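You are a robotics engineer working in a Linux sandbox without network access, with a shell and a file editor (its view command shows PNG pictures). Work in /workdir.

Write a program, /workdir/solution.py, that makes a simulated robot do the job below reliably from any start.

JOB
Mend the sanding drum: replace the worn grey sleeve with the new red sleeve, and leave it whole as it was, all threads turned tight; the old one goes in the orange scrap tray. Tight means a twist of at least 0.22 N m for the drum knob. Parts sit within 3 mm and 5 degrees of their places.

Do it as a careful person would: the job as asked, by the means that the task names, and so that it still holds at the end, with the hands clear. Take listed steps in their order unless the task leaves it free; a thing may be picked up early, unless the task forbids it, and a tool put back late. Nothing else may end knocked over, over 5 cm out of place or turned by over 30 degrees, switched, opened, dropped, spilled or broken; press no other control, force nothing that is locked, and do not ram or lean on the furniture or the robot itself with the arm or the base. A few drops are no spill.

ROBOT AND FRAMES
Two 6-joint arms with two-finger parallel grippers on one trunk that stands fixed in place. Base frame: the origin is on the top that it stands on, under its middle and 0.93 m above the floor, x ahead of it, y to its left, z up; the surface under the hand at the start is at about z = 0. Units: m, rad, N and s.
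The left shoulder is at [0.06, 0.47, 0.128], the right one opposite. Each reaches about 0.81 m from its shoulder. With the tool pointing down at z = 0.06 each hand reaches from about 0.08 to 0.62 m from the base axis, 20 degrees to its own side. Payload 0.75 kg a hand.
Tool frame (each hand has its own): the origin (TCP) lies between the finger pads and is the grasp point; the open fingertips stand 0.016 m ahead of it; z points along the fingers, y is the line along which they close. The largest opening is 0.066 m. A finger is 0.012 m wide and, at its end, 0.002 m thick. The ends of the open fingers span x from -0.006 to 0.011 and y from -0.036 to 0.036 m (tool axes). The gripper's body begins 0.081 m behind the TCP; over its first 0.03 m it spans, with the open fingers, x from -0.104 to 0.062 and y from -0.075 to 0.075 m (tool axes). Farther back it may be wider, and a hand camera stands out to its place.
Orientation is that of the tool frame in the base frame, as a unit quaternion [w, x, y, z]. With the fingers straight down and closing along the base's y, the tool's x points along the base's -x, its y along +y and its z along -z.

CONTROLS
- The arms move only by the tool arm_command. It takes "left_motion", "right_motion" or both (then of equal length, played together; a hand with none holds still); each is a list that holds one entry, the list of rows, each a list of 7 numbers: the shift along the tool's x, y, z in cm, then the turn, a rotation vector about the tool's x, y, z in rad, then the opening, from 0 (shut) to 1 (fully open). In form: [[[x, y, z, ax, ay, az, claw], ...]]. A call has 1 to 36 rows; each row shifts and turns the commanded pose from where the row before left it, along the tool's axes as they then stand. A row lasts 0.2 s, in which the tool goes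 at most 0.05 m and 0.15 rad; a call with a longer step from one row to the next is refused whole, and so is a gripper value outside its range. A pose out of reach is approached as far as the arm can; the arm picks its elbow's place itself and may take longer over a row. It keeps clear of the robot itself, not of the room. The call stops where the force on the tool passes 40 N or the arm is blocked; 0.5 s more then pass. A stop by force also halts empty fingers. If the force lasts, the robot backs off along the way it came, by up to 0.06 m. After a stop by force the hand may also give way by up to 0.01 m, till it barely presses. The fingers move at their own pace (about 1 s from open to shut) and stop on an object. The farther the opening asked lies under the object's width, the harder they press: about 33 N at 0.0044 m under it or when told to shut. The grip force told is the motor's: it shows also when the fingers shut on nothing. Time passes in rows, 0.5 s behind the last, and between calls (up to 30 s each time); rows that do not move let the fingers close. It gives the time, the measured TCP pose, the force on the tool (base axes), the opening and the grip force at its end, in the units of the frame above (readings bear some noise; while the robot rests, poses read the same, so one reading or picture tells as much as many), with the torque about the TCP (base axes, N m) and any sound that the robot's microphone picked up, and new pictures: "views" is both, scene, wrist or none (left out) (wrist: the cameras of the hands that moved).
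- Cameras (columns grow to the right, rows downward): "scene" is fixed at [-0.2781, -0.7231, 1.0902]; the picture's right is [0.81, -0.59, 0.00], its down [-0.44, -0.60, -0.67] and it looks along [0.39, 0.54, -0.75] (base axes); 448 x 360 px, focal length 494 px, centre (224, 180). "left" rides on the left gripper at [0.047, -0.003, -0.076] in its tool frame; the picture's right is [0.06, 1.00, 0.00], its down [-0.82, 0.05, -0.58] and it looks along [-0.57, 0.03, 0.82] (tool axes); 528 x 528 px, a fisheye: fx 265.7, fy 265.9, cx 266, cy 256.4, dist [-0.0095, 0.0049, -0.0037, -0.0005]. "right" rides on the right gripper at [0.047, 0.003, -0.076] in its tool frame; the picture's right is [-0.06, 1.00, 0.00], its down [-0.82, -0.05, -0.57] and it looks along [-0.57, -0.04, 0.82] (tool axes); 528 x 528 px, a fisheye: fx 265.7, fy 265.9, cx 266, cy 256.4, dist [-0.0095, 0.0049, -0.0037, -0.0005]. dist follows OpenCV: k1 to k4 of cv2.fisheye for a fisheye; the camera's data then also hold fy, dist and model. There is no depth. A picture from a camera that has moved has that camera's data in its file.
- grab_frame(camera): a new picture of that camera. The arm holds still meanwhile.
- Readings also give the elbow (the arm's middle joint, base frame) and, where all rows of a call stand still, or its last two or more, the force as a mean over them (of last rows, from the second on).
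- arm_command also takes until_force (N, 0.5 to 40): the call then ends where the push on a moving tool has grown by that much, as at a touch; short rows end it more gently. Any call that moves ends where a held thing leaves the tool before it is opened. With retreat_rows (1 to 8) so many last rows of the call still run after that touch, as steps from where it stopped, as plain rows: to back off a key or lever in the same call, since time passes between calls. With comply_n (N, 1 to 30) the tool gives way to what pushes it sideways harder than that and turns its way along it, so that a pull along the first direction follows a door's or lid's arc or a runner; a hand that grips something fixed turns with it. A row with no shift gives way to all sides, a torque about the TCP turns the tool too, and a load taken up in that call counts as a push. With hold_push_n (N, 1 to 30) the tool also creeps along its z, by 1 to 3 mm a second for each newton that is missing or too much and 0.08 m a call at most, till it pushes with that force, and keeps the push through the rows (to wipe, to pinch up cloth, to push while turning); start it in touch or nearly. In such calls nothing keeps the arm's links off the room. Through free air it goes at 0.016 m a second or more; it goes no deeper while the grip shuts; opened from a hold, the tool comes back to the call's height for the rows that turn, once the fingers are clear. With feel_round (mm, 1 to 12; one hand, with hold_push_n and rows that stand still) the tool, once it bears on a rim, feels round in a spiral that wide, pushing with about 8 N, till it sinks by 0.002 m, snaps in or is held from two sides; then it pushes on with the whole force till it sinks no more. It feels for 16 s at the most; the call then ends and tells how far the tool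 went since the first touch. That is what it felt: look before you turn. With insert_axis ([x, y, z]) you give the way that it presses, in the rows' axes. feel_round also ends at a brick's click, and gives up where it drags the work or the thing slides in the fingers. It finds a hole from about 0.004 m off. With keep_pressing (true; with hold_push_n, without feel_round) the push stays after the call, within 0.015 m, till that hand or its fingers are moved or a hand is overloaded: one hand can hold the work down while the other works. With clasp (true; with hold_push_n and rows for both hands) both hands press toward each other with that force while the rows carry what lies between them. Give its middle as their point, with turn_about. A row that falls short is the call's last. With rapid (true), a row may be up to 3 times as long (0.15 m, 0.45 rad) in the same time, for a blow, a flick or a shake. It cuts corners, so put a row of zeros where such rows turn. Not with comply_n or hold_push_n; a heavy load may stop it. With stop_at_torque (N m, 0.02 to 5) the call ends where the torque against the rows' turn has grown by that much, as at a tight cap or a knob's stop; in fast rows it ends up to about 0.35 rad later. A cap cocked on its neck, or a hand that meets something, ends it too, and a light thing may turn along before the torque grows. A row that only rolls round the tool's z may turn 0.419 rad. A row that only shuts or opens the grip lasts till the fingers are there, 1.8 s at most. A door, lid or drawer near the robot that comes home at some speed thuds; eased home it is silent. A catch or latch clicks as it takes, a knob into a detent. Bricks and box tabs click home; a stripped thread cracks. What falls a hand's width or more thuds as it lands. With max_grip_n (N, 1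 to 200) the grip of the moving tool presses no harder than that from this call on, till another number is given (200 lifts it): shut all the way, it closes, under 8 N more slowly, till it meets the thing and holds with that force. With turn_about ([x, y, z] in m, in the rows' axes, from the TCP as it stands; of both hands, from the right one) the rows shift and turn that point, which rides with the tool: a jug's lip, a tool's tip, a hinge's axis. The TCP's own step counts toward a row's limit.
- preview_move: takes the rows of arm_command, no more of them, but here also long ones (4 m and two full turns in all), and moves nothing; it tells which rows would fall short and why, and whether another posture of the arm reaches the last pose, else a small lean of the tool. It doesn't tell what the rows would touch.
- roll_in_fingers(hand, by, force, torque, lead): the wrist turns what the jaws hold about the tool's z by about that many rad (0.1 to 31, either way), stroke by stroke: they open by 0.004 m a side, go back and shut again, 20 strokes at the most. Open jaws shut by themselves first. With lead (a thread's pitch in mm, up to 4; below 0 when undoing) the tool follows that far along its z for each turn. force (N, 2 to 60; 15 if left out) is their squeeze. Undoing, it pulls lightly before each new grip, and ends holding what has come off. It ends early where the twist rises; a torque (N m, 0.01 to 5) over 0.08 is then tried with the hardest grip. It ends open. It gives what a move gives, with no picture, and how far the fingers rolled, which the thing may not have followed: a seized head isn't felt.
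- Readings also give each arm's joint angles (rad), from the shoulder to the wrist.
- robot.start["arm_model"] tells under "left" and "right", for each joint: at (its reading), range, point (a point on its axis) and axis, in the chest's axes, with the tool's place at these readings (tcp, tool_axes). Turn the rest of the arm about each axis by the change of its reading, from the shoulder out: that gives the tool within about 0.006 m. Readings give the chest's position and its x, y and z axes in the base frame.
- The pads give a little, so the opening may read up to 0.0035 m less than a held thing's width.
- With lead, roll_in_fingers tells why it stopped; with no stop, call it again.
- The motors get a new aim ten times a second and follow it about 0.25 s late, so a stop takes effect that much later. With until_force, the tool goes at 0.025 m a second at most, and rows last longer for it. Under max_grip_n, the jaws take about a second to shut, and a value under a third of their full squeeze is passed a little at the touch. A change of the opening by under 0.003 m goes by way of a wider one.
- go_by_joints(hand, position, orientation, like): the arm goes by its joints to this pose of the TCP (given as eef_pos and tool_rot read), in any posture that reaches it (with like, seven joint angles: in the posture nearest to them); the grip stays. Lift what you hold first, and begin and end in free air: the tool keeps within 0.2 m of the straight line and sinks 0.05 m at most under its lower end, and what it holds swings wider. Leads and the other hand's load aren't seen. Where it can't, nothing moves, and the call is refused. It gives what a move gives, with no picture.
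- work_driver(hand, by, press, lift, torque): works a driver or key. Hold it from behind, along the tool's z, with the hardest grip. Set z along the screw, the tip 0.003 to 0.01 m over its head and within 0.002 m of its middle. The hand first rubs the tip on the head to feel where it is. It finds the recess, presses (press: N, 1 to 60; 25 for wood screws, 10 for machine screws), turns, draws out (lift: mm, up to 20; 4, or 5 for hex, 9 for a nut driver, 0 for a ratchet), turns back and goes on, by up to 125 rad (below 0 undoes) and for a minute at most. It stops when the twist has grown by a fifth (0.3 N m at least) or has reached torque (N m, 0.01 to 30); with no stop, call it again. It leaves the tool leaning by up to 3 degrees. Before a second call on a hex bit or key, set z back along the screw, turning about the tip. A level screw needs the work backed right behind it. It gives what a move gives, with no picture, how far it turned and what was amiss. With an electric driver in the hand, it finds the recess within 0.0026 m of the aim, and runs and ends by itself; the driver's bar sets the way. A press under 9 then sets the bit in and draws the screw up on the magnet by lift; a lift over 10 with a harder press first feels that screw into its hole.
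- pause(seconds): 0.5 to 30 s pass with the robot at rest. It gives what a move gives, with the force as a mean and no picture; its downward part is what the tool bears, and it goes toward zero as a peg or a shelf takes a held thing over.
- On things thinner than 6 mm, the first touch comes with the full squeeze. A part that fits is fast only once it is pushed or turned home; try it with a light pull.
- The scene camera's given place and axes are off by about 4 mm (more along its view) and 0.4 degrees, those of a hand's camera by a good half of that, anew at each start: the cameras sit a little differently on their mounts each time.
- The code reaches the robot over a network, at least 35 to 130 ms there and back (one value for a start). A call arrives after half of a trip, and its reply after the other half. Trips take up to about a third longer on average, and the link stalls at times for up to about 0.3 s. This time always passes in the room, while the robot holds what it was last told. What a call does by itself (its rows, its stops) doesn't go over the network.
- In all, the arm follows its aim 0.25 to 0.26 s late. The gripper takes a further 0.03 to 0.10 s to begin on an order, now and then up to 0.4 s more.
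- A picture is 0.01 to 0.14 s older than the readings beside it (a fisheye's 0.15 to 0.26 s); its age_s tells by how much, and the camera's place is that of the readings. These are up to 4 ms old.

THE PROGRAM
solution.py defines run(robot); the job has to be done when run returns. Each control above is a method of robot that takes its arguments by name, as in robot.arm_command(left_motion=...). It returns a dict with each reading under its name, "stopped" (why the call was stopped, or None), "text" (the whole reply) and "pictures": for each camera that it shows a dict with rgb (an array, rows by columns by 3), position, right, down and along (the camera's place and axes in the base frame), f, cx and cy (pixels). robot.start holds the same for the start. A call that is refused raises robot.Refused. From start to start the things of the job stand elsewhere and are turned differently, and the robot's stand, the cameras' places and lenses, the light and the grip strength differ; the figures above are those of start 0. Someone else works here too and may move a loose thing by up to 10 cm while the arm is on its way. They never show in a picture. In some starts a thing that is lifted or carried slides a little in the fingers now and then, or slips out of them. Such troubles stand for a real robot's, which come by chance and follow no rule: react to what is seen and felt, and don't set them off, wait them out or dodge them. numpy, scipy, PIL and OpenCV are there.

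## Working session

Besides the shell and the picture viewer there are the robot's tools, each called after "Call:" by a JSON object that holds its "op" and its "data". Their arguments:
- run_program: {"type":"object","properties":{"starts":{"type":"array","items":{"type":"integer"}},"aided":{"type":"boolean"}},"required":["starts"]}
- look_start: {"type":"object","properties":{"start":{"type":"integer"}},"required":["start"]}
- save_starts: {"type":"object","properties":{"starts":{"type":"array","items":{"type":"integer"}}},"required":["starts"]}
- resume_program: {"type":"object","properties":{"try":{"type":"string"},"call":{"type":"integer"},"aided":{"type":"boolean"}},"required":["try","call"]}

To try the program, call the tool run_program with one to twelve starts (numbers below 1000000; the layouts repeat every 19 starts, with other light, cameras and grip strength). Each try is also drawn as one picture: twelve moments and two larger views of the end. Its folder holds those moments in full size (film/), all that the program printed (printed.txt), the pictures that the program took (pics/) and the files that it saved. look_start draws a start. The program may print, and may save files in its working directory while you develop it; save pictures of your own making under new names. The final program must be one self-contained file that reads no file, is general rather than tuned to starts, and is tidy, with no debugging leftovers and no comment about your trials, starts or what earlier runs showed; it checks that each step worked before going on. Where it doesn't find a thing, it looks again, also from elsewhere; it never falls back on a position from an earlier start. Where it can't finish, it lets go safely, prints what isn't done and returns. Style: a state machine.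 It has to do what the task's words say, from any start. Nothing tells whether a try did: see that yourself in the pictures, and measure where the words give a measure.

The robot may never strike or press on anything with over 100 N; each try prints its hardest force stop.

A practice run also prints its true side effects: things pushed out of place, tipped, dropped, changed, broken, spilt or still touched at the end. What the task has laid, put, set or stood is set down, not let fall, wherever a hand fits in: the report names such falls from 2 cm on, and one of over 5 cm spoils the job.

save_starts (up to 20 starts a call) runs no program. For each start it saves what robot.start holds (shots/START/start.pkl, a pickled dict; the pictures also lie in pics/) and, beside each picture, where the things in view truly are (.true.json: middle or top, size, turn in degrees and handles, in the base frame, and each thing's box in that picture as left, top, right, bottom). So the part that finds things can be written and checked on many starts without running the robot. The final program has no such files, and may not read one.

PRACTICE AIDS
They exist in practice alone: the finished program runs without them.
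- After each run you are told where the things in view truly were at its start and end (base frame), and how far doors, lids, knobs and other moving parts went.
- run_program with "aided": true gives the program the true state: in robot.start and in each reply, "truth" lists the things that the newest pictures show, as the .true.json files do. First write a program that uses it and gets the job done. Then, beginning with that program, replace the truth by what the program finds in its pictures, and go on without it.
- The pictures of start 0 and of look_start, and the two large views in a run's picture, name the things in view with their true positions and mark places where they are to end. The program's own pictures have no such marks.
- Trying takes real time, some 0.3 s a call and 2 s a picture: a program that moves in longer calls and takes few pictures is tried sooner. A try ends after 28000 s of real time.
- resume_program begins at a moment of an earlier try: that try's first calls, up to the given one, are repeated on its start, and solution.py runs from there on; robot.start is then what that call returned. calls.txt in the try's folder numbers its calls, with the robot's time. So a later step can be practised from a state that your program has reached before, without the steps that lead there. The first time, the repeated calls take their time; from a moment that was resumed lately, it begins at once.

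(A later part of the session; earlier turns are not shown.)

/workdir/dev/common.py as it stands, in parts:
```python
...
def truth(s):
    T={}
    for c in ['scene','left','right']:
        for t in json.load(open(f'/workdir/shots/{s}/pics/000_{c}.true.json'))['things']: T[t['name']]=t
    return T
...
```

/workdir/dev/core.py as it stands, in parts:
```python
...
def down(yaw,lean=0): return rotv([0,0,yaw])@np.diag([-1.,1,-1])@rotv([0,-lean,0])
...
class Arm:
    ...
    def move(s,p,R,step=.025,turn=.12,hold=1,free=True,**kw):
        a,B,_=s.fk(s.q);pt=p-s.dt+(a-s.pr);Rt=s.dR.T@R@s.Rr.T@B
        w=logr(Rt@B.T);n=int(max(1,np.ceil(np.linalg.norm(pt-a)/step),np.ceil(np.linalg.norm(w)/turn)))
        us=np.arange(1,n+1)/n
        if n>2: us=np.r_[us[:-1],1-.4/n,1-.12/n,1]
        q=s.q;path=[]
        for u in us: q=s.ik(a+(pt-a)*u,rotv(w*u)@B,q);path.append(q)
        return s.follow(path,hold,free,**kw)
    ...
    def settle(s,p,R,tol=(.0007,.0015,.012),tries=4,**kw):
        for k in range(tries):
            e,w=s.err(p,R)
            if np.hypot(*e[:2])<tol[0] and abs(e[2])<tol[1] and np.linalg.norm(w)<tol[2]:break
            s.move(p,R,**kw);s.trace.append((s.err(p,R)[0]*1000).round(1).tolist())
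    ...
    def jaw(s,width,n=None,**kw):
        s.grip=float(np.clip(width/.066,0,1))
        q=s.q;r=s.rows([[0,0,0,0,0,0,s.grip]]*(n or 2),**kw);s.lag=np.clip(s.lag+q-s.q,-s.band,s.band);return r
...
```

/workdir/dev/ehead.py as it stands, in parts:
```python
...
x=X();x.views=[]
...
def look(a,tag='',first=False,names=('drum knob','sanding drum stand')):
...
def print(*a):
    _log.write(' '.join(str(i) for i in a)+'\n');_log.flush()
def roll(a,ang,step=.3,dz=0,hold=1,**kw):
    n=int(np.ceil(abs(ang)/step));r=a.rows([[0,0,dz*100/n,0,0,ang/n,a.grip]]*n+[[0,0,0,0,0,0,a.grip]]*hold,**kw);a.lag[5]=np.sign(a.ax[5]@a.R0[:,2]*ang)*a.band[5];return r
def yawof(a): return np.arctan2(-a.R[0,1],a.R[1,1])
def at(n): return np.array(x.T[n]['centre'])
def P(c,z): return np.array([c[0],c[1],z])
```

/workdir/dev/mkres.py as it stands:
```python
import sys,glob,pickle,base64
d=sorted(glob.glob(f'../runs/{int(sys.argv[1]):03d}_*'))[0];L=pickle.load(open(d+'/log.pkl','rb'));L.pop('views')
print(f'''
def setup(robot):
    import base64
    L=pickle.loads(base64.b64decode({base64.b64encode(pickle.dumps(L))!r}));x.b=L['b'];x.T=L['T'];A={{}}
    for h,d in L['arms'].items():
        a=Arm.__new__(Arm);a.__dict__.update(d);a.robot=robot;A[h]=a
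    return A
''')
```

View /workdir/start0/pics/000_scene.png

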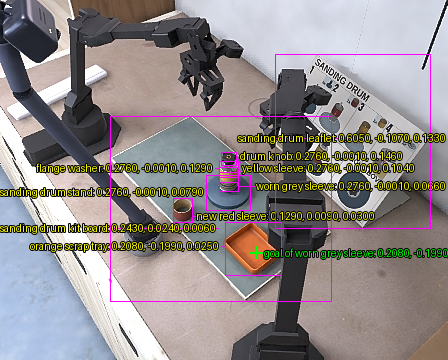

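View /workdir/start0/pics/000_right.png

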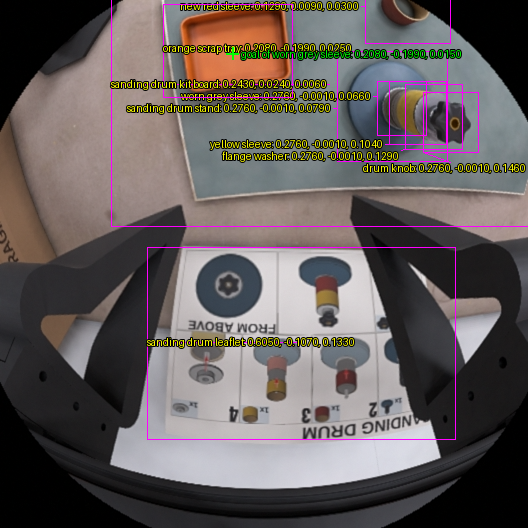

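```bash
cd /workdir/dev; python -c "
from common import *
for k,t in truth(7).items(): print(k,{a:b for a,b in t.items() if a not in('name','box')})
for s in range(19):
    T=truth(s);f=lambda n:np.round(T[n]['centre'][:2],3).tolist() if n in T else None
    print(s,'board',f('sanding drum kit board'),round(T['sanding drum kit board']['yaw']),'stand',f('sanding drum stand'),[ (n[:9],f(n),round(T[n]['yaw'])) for n in T if 'red' in n or 'scrap' in n or 'leaf' in n], len(T))
"; tail -30 ../runs/009_start7/log.txt; tail -5 ../runs/009_start7/calls.txt; ls ../runs/009_start7
```

```text
sanding drum stand {'centre': [0.273, 0.013, 0.079], 'size': [0.124, 0.124, 0.135], 'yaw': -82.0, 'tilt': 0, 'foot_top_z': [0.011, 0.146]}
new red sleeve {'centre': [0.212, 0.158, 0.03], 'size': [0.051, 0.051, 0.038], 'yaw': -149.0, 'tilt': 0, 'foot_top_z': [0.011, 0.049]}
yellow sleeve {'centre': [0.273, 0.013, 0.104], 'size': [0.051, 0.051, 0.038], 'yaw': -82.0, 'tilt': 0, 'foot_top_z': [0.085, 0.123]}
flange washer {'centre': [0.273, 0.013, 0.129], 'size': [0.051, 0.051, 0.012], 'yaw': -82.0, 'tilt': 0, 'foot_top_z': [0.123, 0.135]}
drum knob {'centre': [0.273, 0.013, 0.146], 'size': [0.041, 0.036, 0.023], 'yaw': -82.0, 'tilt': 0, 'foot_top_z': [0.135, 0.158]}
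worn grey sleeve {'centre': [0.273, 0.013, 0.066], 'size': [0.051, 0.051, 0.038], 'yaw': -82.0, 'tilt': 0, 'foot_top_z': [0.047, 0.085]}
scrap {'top': [0.264, -0.173, 0.015], 'size': [0.114, 0.094], 'yaw': -88.0}
orange scrap tray {'centre': [0.264, -0.173, 0.025], 'size': [0.12, 0.1, 0.028], 'yaw': -88.0, 'tilt': 0, 'foot_top_z': [0.011, 0.039]}
sanding drum kit board {'centre': [0.305, 0.049, 0.006], 'size': [0.62, 0.31, 0.011], 'yaw': -88.0, 'tilt': 0, 'foot_top_z': [0.0, 0.011]}
sanding drum leaflet {'centre': [0.614, -0.033, 0.133], 'size': [0.42, 0.193, 0.265], 'yaw': -82.0, 'tilt': 0, 'foot_top_z': [0.0, 0.265]}
--- (0.001, 0)
[37] pre l 191 0.15 p [0.2788 0.0173 0.2042] tilt [ 1.8 -0. ] dt [4.  2.7 1.8] [ 2.  -2.3 -0.7] o 0.0242 F [-3.9  8.5 -4.4] [('drumsta', [0.274, 0.015, 0.079], -79.0, 0), ('flanwas', [0.279, 0.015, 0.187], -75.0, 3)]
[38] hover l 159 0.17 p [0.2747 0.0178 0.1735] tilt [ 0.3 -0. ] dt [3.9 3.1 1.2] [ 1.9 -2.3 -1. ] o 0.0242 F [-4.8  8.7 -3.4] [('drumsta', [0.274, 0.015, 0.079], -79.0, 0), ('flanwas', [0.275, 0.016, 0.156], -78.0, 1)]
[39] hover (0.001, 0) l 159 0.16 p [0.2749 0.0162 0.1741] tilt [ 0.1 -0.1] dt [3.7 2.9 0.9] [ 2.  -2.4 -1. ] o 0.0242 F [ 5.7 -9.5  2. ] [('drumsta', [0.274, 0.015, 0.079], -79.0, 0), ('flanwas', [0.275, 0.014, 0.157], -77.0, 1)]
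[40] in 0.142 l 154 0.16 p [0.2737 0.0173 0.1676] tilt [-0.1  0.1] dt [3.3 3.5 1.1] [ 2.  -2.4 -1. ] o 0.0242 F [ 4.5 -9.6  2.5] [('drumsta', [0.274, 0.015, 0.079], -79.0, 0), ('flanwas', [0.274, 0.015, 0.15], -78.0, 1)]
[41] in 0.136 l 144 0.17 p [0.2743 0.0178 0.1604] tilt [0.  0.1] dt [3.4 3.8 1.1] [ 1.9 -2.4 -1.1] o 0.0242 F [-3.6  7.8 -3.1] [('drumsta', [0.274, 0.015, 0.079], -79.0, 0), ('flanwas', [0.274, 0.015, 0.143], -78.0, 1)]
--- (0, 0.0015)
[42] pre l 170 0.16 p [0.2747 0.0165 0.1849] tilt [ 0.4 -0.4] dt [3.3 3.5 1.4] [ 1.9 -2.4 -0.9] o 0.0242 F [-5.   9.7 -4.8] [('drumsta', [0.274, 0.015, 0.079], -79.0, 0), ('flanwas', [0.275, 0.014, 0.168], -78.0, 1)]
[43] hover l 157 0.19 p [0.2734 0.0187 0.1719] tilt [-0.   0.2] dt [3.5 3.6 1.3] [ 1.9 -2.5 -1. ] o 0.0242 F [0.1 1.5 1. ] [('drumsta', [0.274, 0.015, 0.079], -79.0, 0), ('flanwas', [0.273, 0.016, 0.155], -78.0, 1)]
[44] hover (0, 0.0015) l 158 0.17 p [0.2746 0.0198 0.1717] tilt [-0.1  0.2] dt [3.5 3.7 1.2] [ 1.9 -2.4 -0.9] o 0.0242 F [-0.5 -0.4 -3.3] [('drumsta', [0.274, 0.015, 0.079], -79.0, 0), ('flanwas', [0.275, 0.017, 0.155], -78.0, 1)]
[45] in 0.142 l 149 0.19 p [0.2764 0.0176 0.1696] tilt [ 0.3 -0.8] dt [3.9 3.1 1. ] [ 2.  -2.3 -1.1] o 0.0242 F [ 4.5 -9.2  5.7] [('drumsta', [0.274, 0.015, 0.079], -79.0, 0), ('flanwas', [0.276, 0.015, 0.152], -77.0, 1)]
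[46] in 0.136 l 146 0.19 p [0.2766 0.0173 0.1686] tilt [ 0.9 -1.4] dt [3.4 3.4 1.2] [ 2.  -2.4 -1.1] o 0.0241 F [ 1.2  0.2 11.2] [('drumsta', [0.274, 0.015, 0.079], -79.0, 0), ('flanwas', [0.277, 0.015, 0.152], -76.0, 3)]
--- (-0.002, 0)
[47] pre l 169 0.2 p [0.2747 0.0165 0.1813] tilt [ 0.2 -0.3] dt [3.7 3.  1.3] [ 1.9 -2.3 -0.8] o 0.0241 F [-4.5 11.1 -4.8] [('drumsta', [0.274, 0.015, 0.079], -79.0, 0), ('flanwas', [0.275, 0.014, 0.165], -76.0, 4)]
[48] hover l 161 0.18 p [0.272  0.018  0.1712] tilt [-0.3  0.2] dt [3.7 3.4 1. ] [ 2.  -2.5 -1. ] o 0.0241 F [  6.5 -11.3   1.9] [('drumsta', [0.274, 0.015, 0.079], -79.0, 0), ('flanwas', [0.272, 0.016, 0.155], -76.0, 4)]
[49] hover (-0.002, 0) l 161 0.14 p [0.2717 0.0184 0.1712] tilt [-0.4  0.1] dt [3.5 3.5 1. ] [ 1.9 -2.4 -1. ] o 0.0241 F [  5.2 -10.6   2.8] [('drumsta', [0.274, 0.015, 0.079], -79.0, 0), ('flanwas', [0.271, 0.016, 0.155], -76.0, 4)]
[50] in 0.142 l 150 0.16 p [0.2736 0.0177 0.1655] tilt [ 0.3 -0.1] dt [3.5 4.  1.5] [ 1.9 -2.4 -1. ] o 0.0241 F [ 0.5 -1.7  2. ] [('drumsta', [0.274, 0.015, 0.079], -79.0, 0), ('flanwas', [0.273, 0.015, 0.148], -76.0, 3)]
[51] in 0.136 l 143 0.17 p [0.2737 0.0173 0.1589] tilt [0.2 0. ] dt [3.7 3.6 1.3] [ 1.9 -2.3 -1.1] o 0.0241 F [0.  2.9 0.5] [('drumsta', [0.274, 0.015, 0.079], -79.0, 0), ('flanwas', [0.273, 0.015, 0.142], -76.0, 3)]
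--- (0, -0.003)
[52] pre l 167 0.16 p [0.2729 0.0181 0.1781] tilt [-0.2  0.2] dt [3.7 4.  1.4] [ 1.9 -2.4 -1. ] o 0.0241 F [-4.5  9.7 -4.4] [('drumsta', [0.274, 0.015, 0.079], -79.0, 0), ('flanwas', [0.273, 0.015, 0.161], -76.0, 4)]
[53] hover l 159 0.18 p [0.2746 0.0148 0.1738] tilt [-0.  -0.3] dt [3.4 3.2 1. ] [ 1.9 -2.4 -1. ] o 0.0233 F [-1.3  5.2 -2.4] [('drumsta', [0.274, 0.015, 0.079], -79.0, 0), ('flanwas', [0.275, 0.012, 0.157], -66.0, 3)]
[54] hover (0, -0.003) l 159 0.18 p [0.2718 0.0136 0.1706] tilt [-0.   0.2] dt [3.4 2.4 1.2] [ 2.  -2.5 -1. ] o 0.0233 F [-2.4  2.3 -0.8] [('drumsta', [0.274, 0.015, 0.079], -79.0, 0), ('flanwas', [0.272, 0.012, 0.154], -67.0, 3)]
[55] in 0.142 l 154 0.15 p [0.2733 0.0129 0.1691] tilt [ 0.1 -0.5] dt [3.6 2.9 0.8] [ 1.9 -2.4 -1. ] o 0.0233 F [  4.7 -10.5   5. ] [('drumsta', [0.274, 0.015, 0.079], -79.0, 0), ('flanwas', [0.273, 0.011, 0.153], -67.0, 3)]
[56] in 0.136 l 150 0.15 p [0.2748 0.0141 0.1691] tilt [ 0.3 -1.7] dt [3.4 3.5 0.9] [ 2.1 -2.4 -1. ] o 0.0233 F [ 5.2 -8.8  8.6] [('drumsta', [0.274, 0.015, 0.079], -79.0, 0), ('flanwas', [0.275, 0.011, 0.153], -67.0, 3)]
[57] pre l 165 0.15 p [0.276  0.0142 0.18  ] tilt [-0.1 -0.2] dt [3.7 2.9 1.3] [ 1.9 -2.3 -0.8] o 0.0233 F [-5.2  9.6 -4.3] [('drumsta', [0.274, 0.015, 0.079], -79.0, 0), ('flanwas', [0.276, 0.012, 0.163], -66.0, 3)]
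[58] hover l 159 0.17 p [0.2738 0.0175 0.1732] tilt [-0.1 -0.2] dt [3.2 2.9 1.1] [ 2.  -2.4 -0.9] o 0.0233 F [-3.9  8.6 -2.7] [('drumsta', [0.274, 0.015, 0.079], -79.0, 0), ('flanwas', [0.274, 0.015, 0.157], -67.0, 3)]
[59] hover (0, 0) l 159 0.19 p [0.274  0.0168 0.1731] tilt [-0.1 -0.1] dt [3.4 2.2 1. ] [ 2.  -2.4 -1. ] o 0.0233 F [-3.9  8.6 -2.7] [('drumsta', [0.274, 0.015, 0.079], -79.0, 0), ('flanwas', [0.274, 0.015, 0.157], -67.0, 3)]
[60] in 0.14 l 147 0.16 p [0.2744 0.0173 0.1639] tilt [-0.2  0. ] dt [3.5 2.4 1.1] [ 2.1 -2.4 -1.2] o 0.0233 F [  4.2 -11.    1.6] [('drumsta', [0.274, 0.015, 0.079], -79.0, 0), ('flanwas', [0.274, 0.016, 0.147], -67.0, 4)]
[61] in 0.126 l 141 0.19 p [0.2743 0.0168 0.1521] tilt [-0.1 -0.3] dt [3.5 2.9 0.9] [ 2.  -2.5 -1.2] o 0.0233 F [ 3.2 -8.4  3.1] [('drumsta', [0.274, 0.015, 0.079], -79.0, 0), ('flanwas', [0.274, 0.015, 0.136], -67.0, 3)]
[62] in 0.123 l 136 0.23 p [0.2743 0.017  0.15  ] tilt [-0.  -0.4] dt [3.6 3.  0.6] [ 1.9 -2.4 -1.2] o 0.0233 F [ 3.  -6.4  1.8] [('drumsta', [0.274, 0.015, 0.079], -79.0, 0), ('flanwas', [0.274, 0.015, 0.134], -67.0, 3)]
420 526.5 s arm_command
421 526.6 s grab_frame
422 527.8 s arm_command
423 530.9 s arm_command
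424 531.0 s grab_frame
calls.txt
film
film.png
log.pkl
log.txt
pics
printed.txt
solution.pyTraceback (most recent call last):
  File "<string>", line 6, in <module>
    print(s,'board',f('sanding drum kit board'),round(T['sanding drum kit board']['yaw']),'stand',f('sanding drum stand'),[ (n[:9],f(n),round(T[n]['yaw'])) for n in T if 'red' in n or 'scrap' in n or 'leaf' in n], len(T))
                                                                                                                                   ~^^^
  File "<string>", line 5, in <lambda>
    T=truth(s);f=lambda n:np.round(T[n]['centre'][:2],3).tolist() if n in T else None
                                   ~~~~^^^^^^^^^^
KeyError: 'centre'
```

```bash
cd /workdir/dev; python -c "
from common import *
for s in range(19):
    T=truth(s);f=lambda n:np.round(T[n]['centre'][:2],3).tolist() if n in T else None
    print(s,'board',f('sanding drum kit board'),round(T['sanding drum kit board']['yaw']),'stand',f('sanding drum stand'),[ (n[:7],f(n),round(T[n]['yaw'])) for n in T if 'red' in n or 'tray' in n or 'leaf' in n], len(T),[T[n]['centre'][2] for n in T if 'sleeve' in n], [T[n]['size'] for n in T if 'board' in n or 'knob' in n])
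"; tail -30 ../runs/008_start7/log.txt | cut -c1-250; cat ../runs/009_start7/printed.txt | tail -20
```

```text
0 board [0.243, 0.024] -86 stand [0.276, -0.001] [('new red', [0.129, 0.009], 23), ('orange ', [0.208, -0.199], -86), ('sanding', [0.605, -0.107], -92)] 10 [0.03, 0.104, 0.066] [[0.041, 0.036, 0.023], [0.62, 0.31, 0.011]]
[32] over l 48 0.15 p [0.3702 0.217  0.0486] tilt [-1.1  0.8] dt [2.9 2.3 0.5] [ 2.6 -1.3 -2.7] o 0.0244 F [ 1.1 -1.   2.1] [('flanwas', [0.367, 0.217, 0.033], -79.0, 2)]
   down 0.004 [0.3691 0.2199 0.0378] [-0.7  1.   1.8]
   down 0 [0.3697 0.2201 0.0338] [ 0.1 -0.2  1.6]
   down -0.004 [0.3705 0.2195 0.0325] [-1.4  1.7 13.1]
[33] set l 37 0.19 p [0.3707 0.2189 0.0325] tilt [ 0.2 -0.3] dt [3.1 1.7 0.5] [ 2.5 -1.2 -2.9] o 0.0244 F [-1.4  1.7 13.1] [('flanwas', [0.368, 0.219, 0.017], -77.0, 0)]
[34] left l 67 0.16 p [0.3701 0.2214 0.1196] tilt [0.4 0.3] dt [3.  2.5 0.6] [ 2.7 -1.5 -2.4] o 0.0657 F [ 0.3  0.  -3.8] [('flanwas', [0.367, 0.23, 0.017], -77.0, 0)]
[35] hover yellow sleeve l 199 0.19 p [0.2762 0.0147 0.1885] tilt [ 1.  -0.4] dt [3.5 1.8 1.3] [ 2.1 -2.4 -0.9] o 0.0657 F [-4.9  9.7 -3.9] [('yellsle', [0.275, 0.016, 0.104], -78.0, 0)]
[36] down l 101 0.21 p [0.2782 0.0154 0.1272] tilt [-0.2  0.1] dt [3.9 1.4 1.1] [ 2.2 -2.3 -1.6] o 0.0657 F [ 0.7 -2.1  2.9] [('yellsle', [0.275, 0.016, 0.104], -78.0, 0)]
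[37] grip l 105 0.22 p [0.2742 0.0159 0.1255] tilt [ 0.4 -0.1] dt [3.6 1.  0.5] [ 2.1 -2.4 -1.5] o 0.0495 F [ 2.4 -6.   1.1] [('yellsle', [0.275, 0.016, 0.104], -78.0, 0)]
[38] side r 186 0.19 p [ 0.2723 -0.1467  0.1617] tilt [-0.8 44.5] dt [-5.8  2.8 -3.6] [ 1.4  3.  -6.3] o 0.066 F [0.9 0.8 4. ] [('drumsta', [0.275, 0.016, 0.079], -78.0, 0), ('drumkno', [0.389, 0.131, 0.023], 60.0, 0)]
[39] up l 123 0.16 p [0.2736 0.0169 0.1453] tilt [ 0.4 -0.3] dt [3.3 1.5 0.7] [ 2.1 -2.5 -1.3] o 0.0495 F [-0.4 -1.  -4.3] [('drumsta', [0.275, 0.016, 0.079], -78.0, 0), ('yellsle', [0.275, 0.016, 0.124], -78.0, 0)]
[40] up l 163 0.17 p [0.2742 0.0165 0.1677] tilt [ 0.2 -0.4] dt [3.5 1.6 1. ] [ 2.1 -2.5 -1.2] o 0.0495 F [-3.4  9.1 -3.7] [('drumsta', [0.275, 0.016, 0.079], -78.0, 0), ('yellsle', [0.275, 0.016, 0.146], -78.0, 0)]
[41] up l 170 0.17 p [0.2741 0.0169 0.1874] tilt [ 0.3 -0.5] dt [3.5 1.5 1.2] [ 2.1 -2.4 -1. ] o 0.0495 F [-4.9 10.1 -4. ] [('drumsta', [0.275, 0.016, 0.079], -78.0, 0), ('yellsle', [0.275, 0.016, 0.166], -78.0, 1)]
[42] up l 197 0.17 p [0.2737 0.0171 0.2077] tilt [-0.1 -0.4] dt [3.7 1.6 1.2] [ 2.2 -2.3 -0.7] o 0.0495 F [-5.6 10.6 -5.3] [('drumsta', [0.275, 0.016, 0.079], -78.0, 0), ('yellsle', [0.274, 0.016, 0.186], -78.0, 1)]
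[43] side r 190 0.22 p [ 0.2729 -0.1469  0.1619] tilt [-0.9 44.5] dt [-5.2  2.6 -3.4] [ 1.4  3.1 -6.3] o 0.066 F [0.9 0.8 4. ] [('drumsta', [0.275, 0.016, 0.079], -78.0, 0), ('drumkno', [0.389, 0.131, 0.023], 60.0, 0)]
[44] over l 64 0.19 p [0.2999 0.2797 0.0696] tilt [-0.8  0.3] dt [2.1 2.5 1.3] [ 2.6 -1.3 -2.9] o 0.0495 F [0.9 0.7 3. ] [('yellsle', [0.3, 0.28, 0.042], -80.0, 4)]
   down 0.004 [0.2991 0.2799 0.058 ] [-3.4  1.3 13. ]
   down 0 [0.2989 0.2796 0.0575] [-6.5  3.3 24.9]
   down -0.004 [0.2995 0.2796 0.0554] [-4.8  4.2 27.6]
[45] set l 59 0.22 p [0.2996 0.2792 0.0555] tilt [ 0.7 -0.5] dt [2.2 2.1 1.4] [ 2.5 -1.3 -3. ] o 0.0495 F [-4.8  4.2 27.6] [('yellsle', [0.299, 0.279, 0.03], -78.0, 0)]
[46] left l 93 0.28 p [0.2998 0.281  0.1197] tilt [ 0.4 -0. ] dt [2.6 3.1 1.9] [ 2.6 -1.5 -2.5] o 0.0655 F [ 0.2 -0.8 -5.1] [('yellsle', [0.299, 0.279, 0.03], -78.0, 0)]
[47] hover worn grey sleeve l 186 0.17 p [0.2759 0.0145 0.1878] tilt [ 0.9 -0.5] dt [3.5 1.6 1.1] [ 2.1 -2.4 -1. ] o 0.0655 F [ 2.9 -5.8 -1. ] [('greysle', [0.275, 0.016, 0.066], -78.0, 0)]
[48] down l 54 0.26 p [0.2743 0.0144 0.0932] tilt [ 0.2 -0.1] dt [2.5 0.3 1.5] [ 2.3 -2.3 -1.6] o 0.0655 F [ 1.3 -1.   2.5] [('greysle', [0.275, 0.016, 0.066], -78.0, 0)]
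[49] grip l 18 0.23 p [0.2742 0.0159 0.0863] tilt [-0.1 -0.2] dt [2.4 0.3 1.4] [ 2.3 -2.2 -1.7] o 0.0495 F [-4.1  5.5  1.3] [('greysle', [0.275, 0.017, 0.066], -78.0, 0)]
[50] side r 182 0.21 p [ 0.273  -0.1475  0.1619] tilt [-0.9 44.5] dt [-5.1  2.  -3.4] [ 1.4  3.1 -6.3] o 0.066 F [0.9 0.8 4. ] [('drumsta', [0.275, 0.016, 0.079], -78.0, 0), ('drumkno', [0.389, 0.13, 0.023], 60.0, 0)]
[51] up l 71 0.23 p [0.2748 0.0169 0.1077] tilt [-0.3  0.6] dt [3.5 1.2 0.5] [ 2.2 -2.4 -1.7] o 0.0495 F [ 0.2 -3.9 -4.8] [('drumsta', [0.275, 0.016, 0.079], -78.0, 0), ('greysle', [0.275, 0.017, 0.088], -79.0, 0)]
[52] up l 118 0.16 p [0.2753 0.016  0.1401] tilt [-0.3  1.1] dt [3.3 1.1 0.7] [ 2.2 -2.4 -1.4] o 0.0495 F [-0.5  0.4 -4. ] [('drumsta', [0.275, 0.016, 0.079], -78.0, 0), ('greysle', [0.276, 0.016, 0.12], -79.0, 0)]
[53] up l 156 0.16 p [0.2745 0.0176 0.167 ] tilt [-0.3  1.1] dt [3.1 1.4 0.7] [ 2.2 -2.5 -1.1] o 0.0495 F [-0.2 -0.8 -4.8] [('drumsta', [0.275, 0.016, 0.079], -78.0, 0), ('greysle', [0.276, 0.017, 0.147], -79.0, 0)]
[54] up l 183 0.15 p [0.2752 0.0173 0.2038] tilt [-0.2  0.4] dt [3.5 1.8 1.3] [ 2.1 -2.4 -0.8] o 0.0495 F [-4.4  9.4 -3.6] [('drumsta', [0.275, 0.016, 0.079], -78.0, 0), ('greysle', [0.276, 0.016, 0.183], -79.0, 0)]
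[55] side r 190 0.18 p [ 0.2735 -0.1477  0.162 ] tilt [-1.  44.5] dt [-4.6  1.8 -3.3] [ 1.4  3.2 -6.3] o 0.066 F [0.9 0.8 4. ] [('drumsta', [0.275, 0.016, 0.079], -78.0, 0), ('drumkno', [0.389, 0.131, 0.023], 60.0, 0)]
Traceback (most recent call last):
  File "solution.py", line 193, in run
    try: main(robot,A)
         ~~~~^^^^^^^^^
  File "solution.py", line 234, in main
    insert('flange washer',.006,.146,(.14,.126,.123),(0,0));a.jaw(.04,2);out(.215);look(a,'end',names=tuple(x.T))
                                                                                   ~~~~^^^^^^^^^^^^^^^^^^^^^^^^^^
  File "solution.py", line 180, in look
    print(f'[{len(x.views)-1}]',tag,a.h[0],n,round(rms,2),'p',a.p,'tilt',np.degrees(a.R[:2,2]).round(1),'dt',(a.dt*1000).round(1),np.degrees(logr(a.dR)).round(1),'o',a.open,'F',a.F,tr(r,names))
                                                                                                                                                                                     ~~^^^^^^^^^
  File "solution.py", line 172, in tr
    return [(t['name'].split()[-2][:4]+t['name'].split()[-1][:3],t['centre'],t['yaw'],t['tilt']) for t in r.get('truth',[]) if t['name'] in names]
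             ~~~~~~~~~~~~~~~~~^^^^
IndexError: list index out of rangeTraceback (most recent call last):
  File "<string>", line 5, in <module>
    print(s,'board',f('sanding drum kit board'),round(T['sanding drum kit board']['yaw']),'stand',f('sanding drum stand'),[ (n[:7],f(n),round(T[n]['yaw'])) for n in T if 'red' in n or 'tray' in n or 'leaf' in n], len(T),[T[n]['centre'][2] for n in T if 'sleeve' in n], [T[n]['size'] for n in T if 'board' in n or 'knob' in n])
                                                      ~^^^^^^^^^^^^^^^^^^^^^^^^^^
KeyError: 'sanding drum kit board'
```

```bash
cd /workdir/dev; python -c "
from common import *
for s in range(19):
    T=truth(s);f=lambda n:np.round(T[n]['centre'][:2],3).tolist()+[round(T[n]['yaw'])] if n in T else None
    print(s,'board',f('sanding drum kit board'),'stand',f('sanding drum stand'),'red',f('new red sleeve'),'tray',f('orange scrap tray'),'leaf',f('sanding drum leaflet'), len(T),[T[n]['centre'][2] for n in T if 'sleeve' in n], [T[n]['size'] for n in T if 'board' in n or 'knob' in n or 'tray' in n])
"; sed -i "s/return \[(t\['name'\].split()\[-2\]\[:4\]+t\['name'\].split()\[-1\]\[:3\],t\['centre'\],t\['yaw'\],t\['tilt'\]) for t in r.get('truth',\[\]) if t\['name'\] in names\]/return [(t['name'].split()[-2][:4]+t['name'].split()[-1][:3],t['centre'],t['yaw'],t['tilt']) for t in r.get('truth',[]) if t['name'] in names and 'centre' in t]/" ehead.py; grep -n "centre' in t" ehead.py; head -40 ../runs/008_start7/log.txt | cut -c1-250
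```

```text
0 board [0.243, 0.024, -86] stand [0.276, -0.001, -52] red [0.129, 0.009, 23] tray [0.208, -0.199, -86] leaf [0.605, -0.107, -92] 10 [0.03, 0.104, 0.066] [[0.041, 0.036, 0.023], [0.12, 0.1, 0.028], [0.62, 0.31, 0.011]]
1 board None stand [0.221, -0.091, -101] red [0.211, 0.148, -43] tray [0.211, -0.271, -97] leaf None 9 [0.03, 0.104, 0.066] [[0.041, 0.036, 0.023], [0.76, 0.18, 0.2], [0.12, 0.1, 0.028]]
2 board [0.333, -0.026, -97] stand [0.374, -0.027, -107] red [0.278, 0.154, -12] tray [0.257, -0.238, -97] leaf [0.676, 0.099, -91] 10 [0.03, 0.104, 0.066] [[0.041, 0.036, 0.023], [0.12, 0.1, 0.028], [0.62, 0.31, 0.011]]
3 board [0.283, 0.012, -82] stand [0.266, -0.056, -89] red [0.264, 0.087, -26] tray [0.264, -0.213, -82] leaf [0.64, -0.02, -96] 10 [0.03, 0.104, 0.066] [[0.041, 0.036, 0.023], [0.12, 0.1, 0.028], [0.62, 0.31, 0.011]]
4 board [0.314, 0.077, -83] stand [0.353, 0.065, -94] red [0.347, 0.196, -123] tray [0.289, -0.147, -83] leaf [0.654, 0.038, -92] 10 [0.03, 0.104, 0.066] [[0.041, 0.036, 0.023], [0.12, 0.1, 0.028], [0.62, 0.31, 0.011]]
5 board [0.367, -0.136, -83] stand [0.38, -0.182, -129] red [0.399, 0.028, -110] tray [0.342, -0.36, -83] leaf None 11 [0.03, 0.104, 0.066] [[0.041, 0.036, 0.023], [0.12, 0.1, 0.028], [0.62, 0.31, 0.011], [0.76, 0.18, 0.2]]
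6 board [0.269, -0.065, -92] stand [0.318, -0.123, -45] red [0.17, 0.162, -125] tray [0.213, -0.283, -92] leaf None 10 [0.03, 0.104, 0.066] [[0.041, 0.036, 0.023], [0.12, 0.1, 0.028], [0.62, 0.31, 0.011]]
7 board [0.305, 0.049, -88] stand [0.273, 0.013, -82] red [0.212, 0.158, -149] tray [0.264, -0.173, -88] leaf [0.614, -0.033, -82] 10 [0.03, 0.104, 0.066] [[0.041, 0.036, 0.023], [0.12, 0.1, 0.028], [0.62, 0.31, 0.011]]
8 board [0.264, -0.058, -92] stand [0.275, -0.12, -110] red [0.18, 0.129, -148] tray [0.207, -0.277, -92] leaf None 10 [0.03, 0.104, 0.066] [[0.041, 0.036, 0.023], [0.12, 0.1, 0.028], [0.62, 0.31, 0.011], [0.76, 0.18, 0.2]]
9 board [0.28, 0.019, -84] stand [0.282, -0.033, -87] red [0.171, 0.103, 110] tray [0.254, -0.205, -84] leaf [0.631, 0.073, -86] 10 [0.03, 0.104, 0.066] [[0.041, 0.036, 0.023], [0.12, 0.1, 0.028], [0.62, 0.31, 0.011]]
10 board [0.296, 0.053, -81] stand [0.257, 0.017, -87] red [0.308, 0.153, -76] tray [0.283, -0.172, -81] leaf [0.645, 0.062, -86] 10 [0.03, 0.104, 0.066] [[0.041, 0.036, 0.023], [0.12, 0.1, 0.028], [0.62, 0.31, 0.011]]
11 board [0.281, 0.026, -95] stand [0.289, -0.001, -73] red [0.182, 0.222, -8] tray [0.213, -0.189, -95] leaf [0.591, -0.021, -86] 10 [0.03, 0.104, 0.066] [[0.041, 0.036, 0.023], [0.12, 0.1, 0.028], [0.62, 0.31, 0.011]]
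12 board None stand [0.224, -0.118, -98] red [0.256, 0.152, -68] tray [0.209, -0.282, -86] leaf None 9 [0.03, 0.104, 0.066] [[0.041, 0.036, 0.023], [0.12, 0.1, 0.028]]
13 board [0.283, -0.036, -83] stand [0.34, -0.064, -90] red [0.243, 0.068, 22] tray [0.179, -0.062, 106] leaf [0.626, -0.099, -90] 10 [0.03, 0.104, 0.066] [[0.041, 0.036, 0.023], [0.62, 0.31, 0.011], [0.12, 0.1, 0.028]]
14 board [0.25, -0.042, -94] stand [0.264, -0.058, -112] red [0.236, 0.162, -115] tray [0.186, -0.258, -94] leaf [0.578, -0.146, -94] 10 [0.03, 0.104, 0.066] [[0.041, 0.036, 0.023], [0.12, 0.1, 0.028], [0.62, 0.31, 0.011]]
15 board [0.286, 0.045, -94] stand [0.283, 0.025, -77] red [0.321, 0.188, -46] tray [0.221, -0.171, -94] leaf [0.65, 0.01, -79] 10 [0.03, 0.104, 0.066] [[0.041, 0.036, 0.023], [0.12, 0.1, 0.028], [0.62, 0.31, 0.011]]
16 board [0.341, 0.057, -89] stand [0.371, 0.067, -86] red [0.221, 0.134, -113] tray [0.294, -0.164, -89] leaf [0.663, 0.013, -91] 10 [0.03, 0.104, 0.066] [[0.041, 0.036, 0.023], [0.12, 0.1, 0.028], [0.62, 0.31, 0.011]]
17 board [0.287, -0.007, -78] stand [0.294, -0.045, -44] red [0.292, 0.13, 103] tray [0.285, -0.233, -78] leaf [0.68, -0.111, -84] 10 [0.03, 0.104, 0.066] [[0.041, 0.036, 0.023], [0.12, 0.1, 0.028], [0.62, 0.31, 0.011]]
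18 board [0.25, -0.046, -84] stand [0.174, -0.021, -65] red [0.216, 0.162, -40] tray [0.225, -0.27, -84] leaf [0.603, 0.036, -90] 10 [0.03, 0.104, 0.066] [[0.041, 0.036, 0.023], [0.12, 0.1, 0.028], [0.62, 0.31, 0.011]]
6:    return [(t['name'].split()[-2][:4]+t['name'].split()[-1][:3],t['centre'],t['yaw'],t['tilt']) for t in r.get('truth',[]) if t['name'] in names and 'centre' in t]
left 61 [ 0.0472 -0.     -0.0778] (np.int64(252), np.float64(0.18768625177898116))
right 62 [ 0.0447  0.0018 -0.076 ] (np.int64(257), np.float64(0.19215974684701984))
[0] hover l 179 0.13 p [0.2734 0.0141 0.1941] tilt [ 0.1 -0.5] dt [3.6 1.8 1. ] [ 2.  -2.5 -0.9] o 0.0661 F [  4.3 -10.6   1.2] [('drumsta', [0.273, 0.013, 0.079], -82.0, 0), ('drumkno', [0.273, 0.013, 0.146], -82.0, 0)]
[1] down l 164 0.12 p [0.2736 0.0135 0.1647] tilt [-0.1  0.1] dt [3.8 2.2 1.3] [ 2.2 -2.4 -1.2] o 0.0661 F [  5.3 -10.2   1.6] [('drumsta', [0.273, 0.013, 0.079], -82.0, 0), ('drumkno', [0.273, 0.013, 0.146], -82.0, 0)]
[ 1.119  0.515  1.045  0.058  1.562 -2.381]
[2] pre l 87 0.14 p [0.2743 0.0142 0.1645] tilt [-0.5 -0.2] dt [4.6 1.5 0.6] [ 2.1 -2.  -1.2] o 0.0661 F [  4.8 -11.7   2.4] [('drumsta', [0.273, 0.013, 0.079], -82.0, 0), ('drumkno', [0.273, 0.013, 0.146], -82.0, 0)]
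stroke 0 0.0348 [0.2724 0.0136 0.164 ] 5
    [0.2739 0.0152 0.1652] [-0.5  1.3 -4.6] [-0.3   0.09 -0.05] 0.0348 [1.122 0.513 1.044 0.045 1.571 2.85 ]
[3] rolled l 157 0.18 p [0.2742 0.0132 0.1654] tilt [-0.1  0.6] dt [ 4.9 -0.5  0.8] [ 2.3 -2.  -1. ] o 0.0348 F [-0.5  1.3 -4.6] [('drumsta', [0.274, 0.014, 0.079], -80.0, 0), ('drumkno', [0.274, 0.014, 0.147], -142.0, 0)]
[4] pre l 104 0.15 p [0.2718 0.0122 0.1669] tilt [0.1 0.5] dt [ 4.4 -0.8  0.9] [ 2.3 -2.1 -1.1] o 0.0545 F [ 0.9 -0.7 -1.8] [('drumsta', [0.274, 0.014, 0.079], -80.0, 0), ('drumkno', [0.274, 0.014, 0.147], -142.0, 0)]
stroke 1 0.0347 [0.2719 0.0133 0.1633] 5
    [0.2734 0.0145 0.1643] [-1.1  3.4  3. ] [ 0.1  -0.21 -0.04] 0.0347 [1.121 0.508 1.058 0.051 1.564 2.848]
[5] rolled l 160 0.19 p [0.2733 0.0139 0.1646] tilt [-0.2  0.6] dt [ 4.3 -1.4  1.2] [ 2.4 -2.2 -1.1] o 0.0347 F [-1.1  3.4  3. ] [('drumsta', [0.274, 0.014, 0.079], -80.0, 0), ('drumkno', [0.274, 0.014, 0.148], 158.0, 0)]
[6] pre l 81 0.13 p [0.2724 0.0132 0.1634] tilt [-0.3  0.4] dt [ 4.1 -1.2  0.8] [ 2.4 -2.2 -1.2] o 0.0547 F [-0.7  2.3 -0.8] [('drumsta', [0.274, 0.014, 0.079], -80.0, 0), ('drumkno', [0.274, 0.014, 0.148], 158.0, 0)]
stroke 2 0.0347 [0.2722 0.0125 0.1678] 5
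    [0.2729 0.0131 0.1692] [-0.2 -1.3 -6.7] [-0.17 -0.25 -0.05] 0.0347 [1.119 0.494 1.063 0.058 1.553 2.841]
[7] rolled l 156 0.14 p [0.2737 0.014  0.1693] tilt [-0.2 -0.6] dt [ 4.9 -0.3  0.9] [ 2.3 -2.1 -1.1] o 0.0347 F [-0.2 -1.3 -6.7] [('drumsta', [0.273, 0.014, 0.079], -80.0, 0), ('drumkno', [0.273, 0.014, 0.149], 98.0, 0)]
[8] pre l 113 0.17 p [0.275  0.0156 0.172 ] tilt [ 0.2 -0.6] dt [ 4.1 -0.5  0.9] [ 2.3 -2.1 -1.1] o 0.0552 F [ 1.8 -3.8 -0.8] [('drumsta', [0.273, 0.014, 0.079], -80.0, 0), ('drumkno', [0.273, 0.014, 0.149], 98.0, 0)]
stroke 3 0.0348 [0.2729 0.0128 0.1641] 6
    [0.2732 0.0129 0.1651] [-4.9 10.6 -0.6] [-0.19  0.05 -0.07] 0.0348 [1.121 0.515 1.044 0.052 1.571 2.848]
[9] rolled l 159 0.18 p [0.2739 0.0127 0.1651] tilt [-0.4  0.5] dt [ 4.8 -0.7  0.9] [ 2.3 -2.  -1.2] o 0.0348 F [-4.9 10.6 -0.6] [('drumsta', [0.273, 0.014, 0.079], -80.0, 0), ('drumkno', [0.273, 0.014, 0.15], 38.0, 0)]
[10] pre l 79 0.15 p [0.2733 0.0116 0.164 ] tilt [-0.3  0.2] dt [ 4.4 -0.5  0.8] [ 2.4 -2.  -1.1] o 0.0546 F [-2.2  5.6 -1.2] [('drumsta', [0.273, 0.014, 0.079], -80.0, 0), ('drumkno', [0.273, 0.014, 0.15], 38.0, 0)]
stroke 4 0.0349 [0.2731 0.0132 0.1648] 2
    [0.2734 0.0135 0.1653] [-3.4  5.8 -4.7] [-0.16 -0.28  0.  ] 0.0349 [1.122 0.504 1.061 0.049 1.553 2.838]
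[11] rolled l 152 0.15 p [0.2737 0.0131 0.1654] tilt [ 0.1 -0.1] dt [ 4.7 -0.9  0.9] [ 2.3 -2.  -1.1] o 0.0349 F [-3.4  5.8 -4.7] [('drumsta', [0.273, 0.014, 0.079], -80.0, 0), ('drumkno', [0.273, 0.014, 0.152], -23.0, 0)]
[12] pre l 91 0.21 p [0.2727 0.0137 0.1648] tilt [-0.   0.4] dt [ 4.1 -1.2  0.7] [ 2.4 -2.1 -1.2] o 0.055 F [-3.8  8.2 -1.9] [('drumsta', [0.273, 0.014, 0.079], -80.0, 0), ('drumkno', [0.273, 0.014, 0.152], -23.0, 0)]
stroke 5 0.0347 [0.2722 0.0129 0.1721] 1
    [0.2745 0.0145 0.1734] [ 0.4 -0.8 -4. ] [-0.23 -0.13 -0.04] 0.0347 [1.115 0.497 1.044 0.054 1.573 2.827]
[13] rolled l 156 0.16 p [0.2754 0.0153 0.1737] tilt [-0.2 -0.3] dt [ 5.  -0.4  1. ] [ 2.4 -1.9 -1.1] o 0.0347 F [ 0.4 -0.8 -4. ] [('drumsta', [0.275, 0.015, 0.079], -78.0, 0), ('drumkno', [0.275, 0.015, 0.153], -83.0, 0)]
[14] pre l 127 0.15 p [0.275  0.0151 0.176 ] tilt [-0.1 -0.6] dt [ 4.6 -0.5  0.8] [ 2.3 -2.1 -1.1] o 0.0546 F [ 2.7 -6.8  0.9] [('drumsta', [0.275, 0.015, 0.079], -78.0, 0), ('drumkno', [0.275, 0.015, 0.153], -83.0, 0)]
stroke 6 0.0349 [0.2747 0.0145 0.1721] 3
    [0.2754 0.0149 0.1735] [ 1.3 -3.1 -3.9] [ 0.16  0.08 -0.07] 0.0349 [1.117 0.501 1.038 0.047 1.578 2.824]
[15] rolled l 154 0.17 p [0.2757 0.0151 0.1736] tilt [ 0.1 -0.1] dt [ 4.9 -0.3  0.9] [ 2.3 -1.9 -1.1] o 0.0349 F [ 1.3 -3.1 -3.9] [('drumsta', [0.275, 0.016, 0.079], -78.0, 0), ('drumkno', [0.275, 0.016, 0.154], -143.0, 0)]
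[16] pre l 143 0.14 p [0.2761 0.0143 0.1796] tilt [ 0.4 -0.5] dt [ 4.6 -0.6  0.9] [ 2.3 -2.  -1.1] o 0.0548 F [ 4.4 -9.3  2.5] [('drumsta', [0.275, 0.016, 0.079], -78.0, 0), ('drumkno', [0.275, 0.016, 0.154], -143.0, 0)]
stroke 7 0.0348 [0.2746 0.0146 0.167 ] 4
    [0.2748 0.0161 0.1707] [-1.3  1.1 -2.8] [-0.13 -0.12  0.  ] 0.0348 [1.119 0.494 1.059 0.045 1.562 2.829]
[17] rolled l 154 0.17 p [0.2753 0.0162 0.1707] tilt [ 0.2 -0.1] dt [ 5.1 -0.5  0.9] [ 2.4 -1.9 -1.2] o 0.0348 F [-1.3  1.1 -2.8] [('drumsta', [0.275, 0.016, 0.079], -78.0, 0), ('drumkno', [0.275, 0.017, 0.157], 157.0, 1)]
[18] knob up l 165 0.16 p [0.2759 0.0149 0.1946] tilt [-0.1  0.4] dt [ 5.1 -1.4  1.8] [ 2.4 -1.8 -0.9] o 0.0346 F [-5.  11.  -5.5] [('drumsta', [0.275, 0.016, 0.079], -78.0, 0), ('drumkno', [0.275, 0.016, 0.181], 157.0, 1)]
[19] side r 187 0.21 p [ 0.271  -0.1462  0.1614] tilt [-0.6 44.5] dt [-7.1  3.3 -3.9] [ 1.4  2.7 -6.3] o 0.066 F [0.9 0.8 4. ] [('drumsta', [0.275, 0.016, 0.079], -78.0, 0), ('drumkno', [0.275, 0.016, 0.181], 157.0, 1)]
[20] over l 24 0.31 p [0.3897 0.1292 0.056 ] tilt [-0.4  0.3] dt [ 3.2 -1.4 -0.2] [ 3.1 -1.5 -2. ] o 0.0346 F [ 1.5 -1.2  3.1] [('drumkno', [0.388, 0.132, 0.044], 58.0, 1)]
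```

```bash
cd /workdir/dev; cat > e6.py <<'E'
def main(robot,A):
    a,Rt=A['left'],A['right'];S='sanding drum stand';K='drum knob';R=down(0)
    look(a,'start',names=(S,K,'flange washer'))
    a.jaw(.06,1);c=at(K);a.move(P(c,.215),R);a.move(P(c,.11),R);look(a,'hover');c=at(K);a.settle(P(c,.08),R)
    a.move(P(c,.043),R,step=.01);a.settle(P(c,.040),R);a.jaw(0,3);look(a,'grip');a.move(P(c,.205),R,step=.012);a.move(P(at(S),.205),R,step=.012)
    print(a.q);roll(a,a.q[5]-2.8);print(a.q);R=down(yawof(a))
    look(a,'pre');g=a.p-at(K);c=at(S);print('g',g)
    hov=P(c,.146+.0115+.004)+g;a.move(hov+[0,0,.003],R,step=.008);a.settle(hov,R);look(a,'hover');hov=P(c,.146+.0115+.004)+a.p-at(K);a.settle(hov,R,tries=6);look(a,'hover')
    for d in(.003,.005,.007,.009):
        a.move(hov-[0,0,d],R,step=.002,free=False);look(a,f'in {d}')
    for k in range(10):
        r=roll(a,5*np.pi/3,step=.3,dz=.0010,stop_at_torque=.15);print('   ',a.p,a.F,a.T,a.open,a.q,r['stopped']);look(a,'rolled')
        if r['stopped']:print(r['text']);break
        a.jaw(.055,3);roll(a,-5*np.pi/3,step=.4)
        look(a,'pre');c=at(K);ky=np.radians(x.T[K]['yaw']);yw=yawof(a);yw+=(ky-yw+np.pi/6)%(np.pi/3)-np.pi/6
        a.trace.clear();a.settle(c+[0,0,.017],down(yw),tries=6,tol=(.0006,.002,.012))
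        a.jaw(0,3);print('stroke',k,a.open,a.p,len(a.trace))
E
python mkres.py 9 > res.py; cat core.py ehead.py res.py e6.py > ../solution.py
```

```text
(no output)
```

Call:
{"op": "resume_program", "data": {"try": "009_start7", "call": 424, "aided": true}}

```text
start 7: the program ran to its end; ended at 665 s after 100 calls; force stops 2, the hardest at 41 N; side effects: sd washer is still touched; picture: runs/010_start7/film.png
truly, at the start (base frame, m): sanding drum stand middle [0.273, 0.013, 0.079], turned -82.0 degrees; new red sleeve middle [0.212, 0.158, 0.03], turned -149.0 degrees; yellow sleeve middle [0.273, 0.013, 0.104], turned -82.0 degrees; flange washer middle [0.273, 0.013, 0.129], turned -82.0 degrees; drum knob middle [0.273, 0.013, 0.146], turned -82.0 degrees; worn grey sleeve middle [0.273, 0.013, 0.066], turned -82.0 degrees; scrap top [0.264, -0.173, 0.015], turned -88.0 degrees; orange scrap tray middle [0.264, -0.173, 0.025], turned -88.0 degrees; sanding drum kit board middle [0.305, 0.049, 0.006], turned -88.0 degrees; sanding drum leaflet middle [0.614, -0.033, 0.133], turned -82.0 degrees
truly, at the end (base frame, m): sanding drum stand middle [0.269, 0.013, 0.079], turned -84.0 degrees; new red sleeve middle [0.212, 0.159, 0.03], turned -149.0 degrees; yellow sleeve middle [0.27, 0.013, 0.104], turned 149.0 degrees; flange washer middle [0.27, 0.013, 0.129], turned 18.0 degrees; drum knob middle [0.104, 0.006, 0.012], turned 52.0 degrees; worn grey sleeve middle [0.27, 0.013, 0.066], turned -161.0 degrees; scrap top [0.264, -0.173, 0.015], turned -88.0 degrees; sanding drum kit board middle [0.305, 0.049, 0.006], turned -88.0 degrees; orange scrap tray middle [0.264, -0.173, 0.025], turned -88.0 degrees; sanding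 drum leaflet middle [0.614, -0.033, 0.133], turned -82.0 degrees
```

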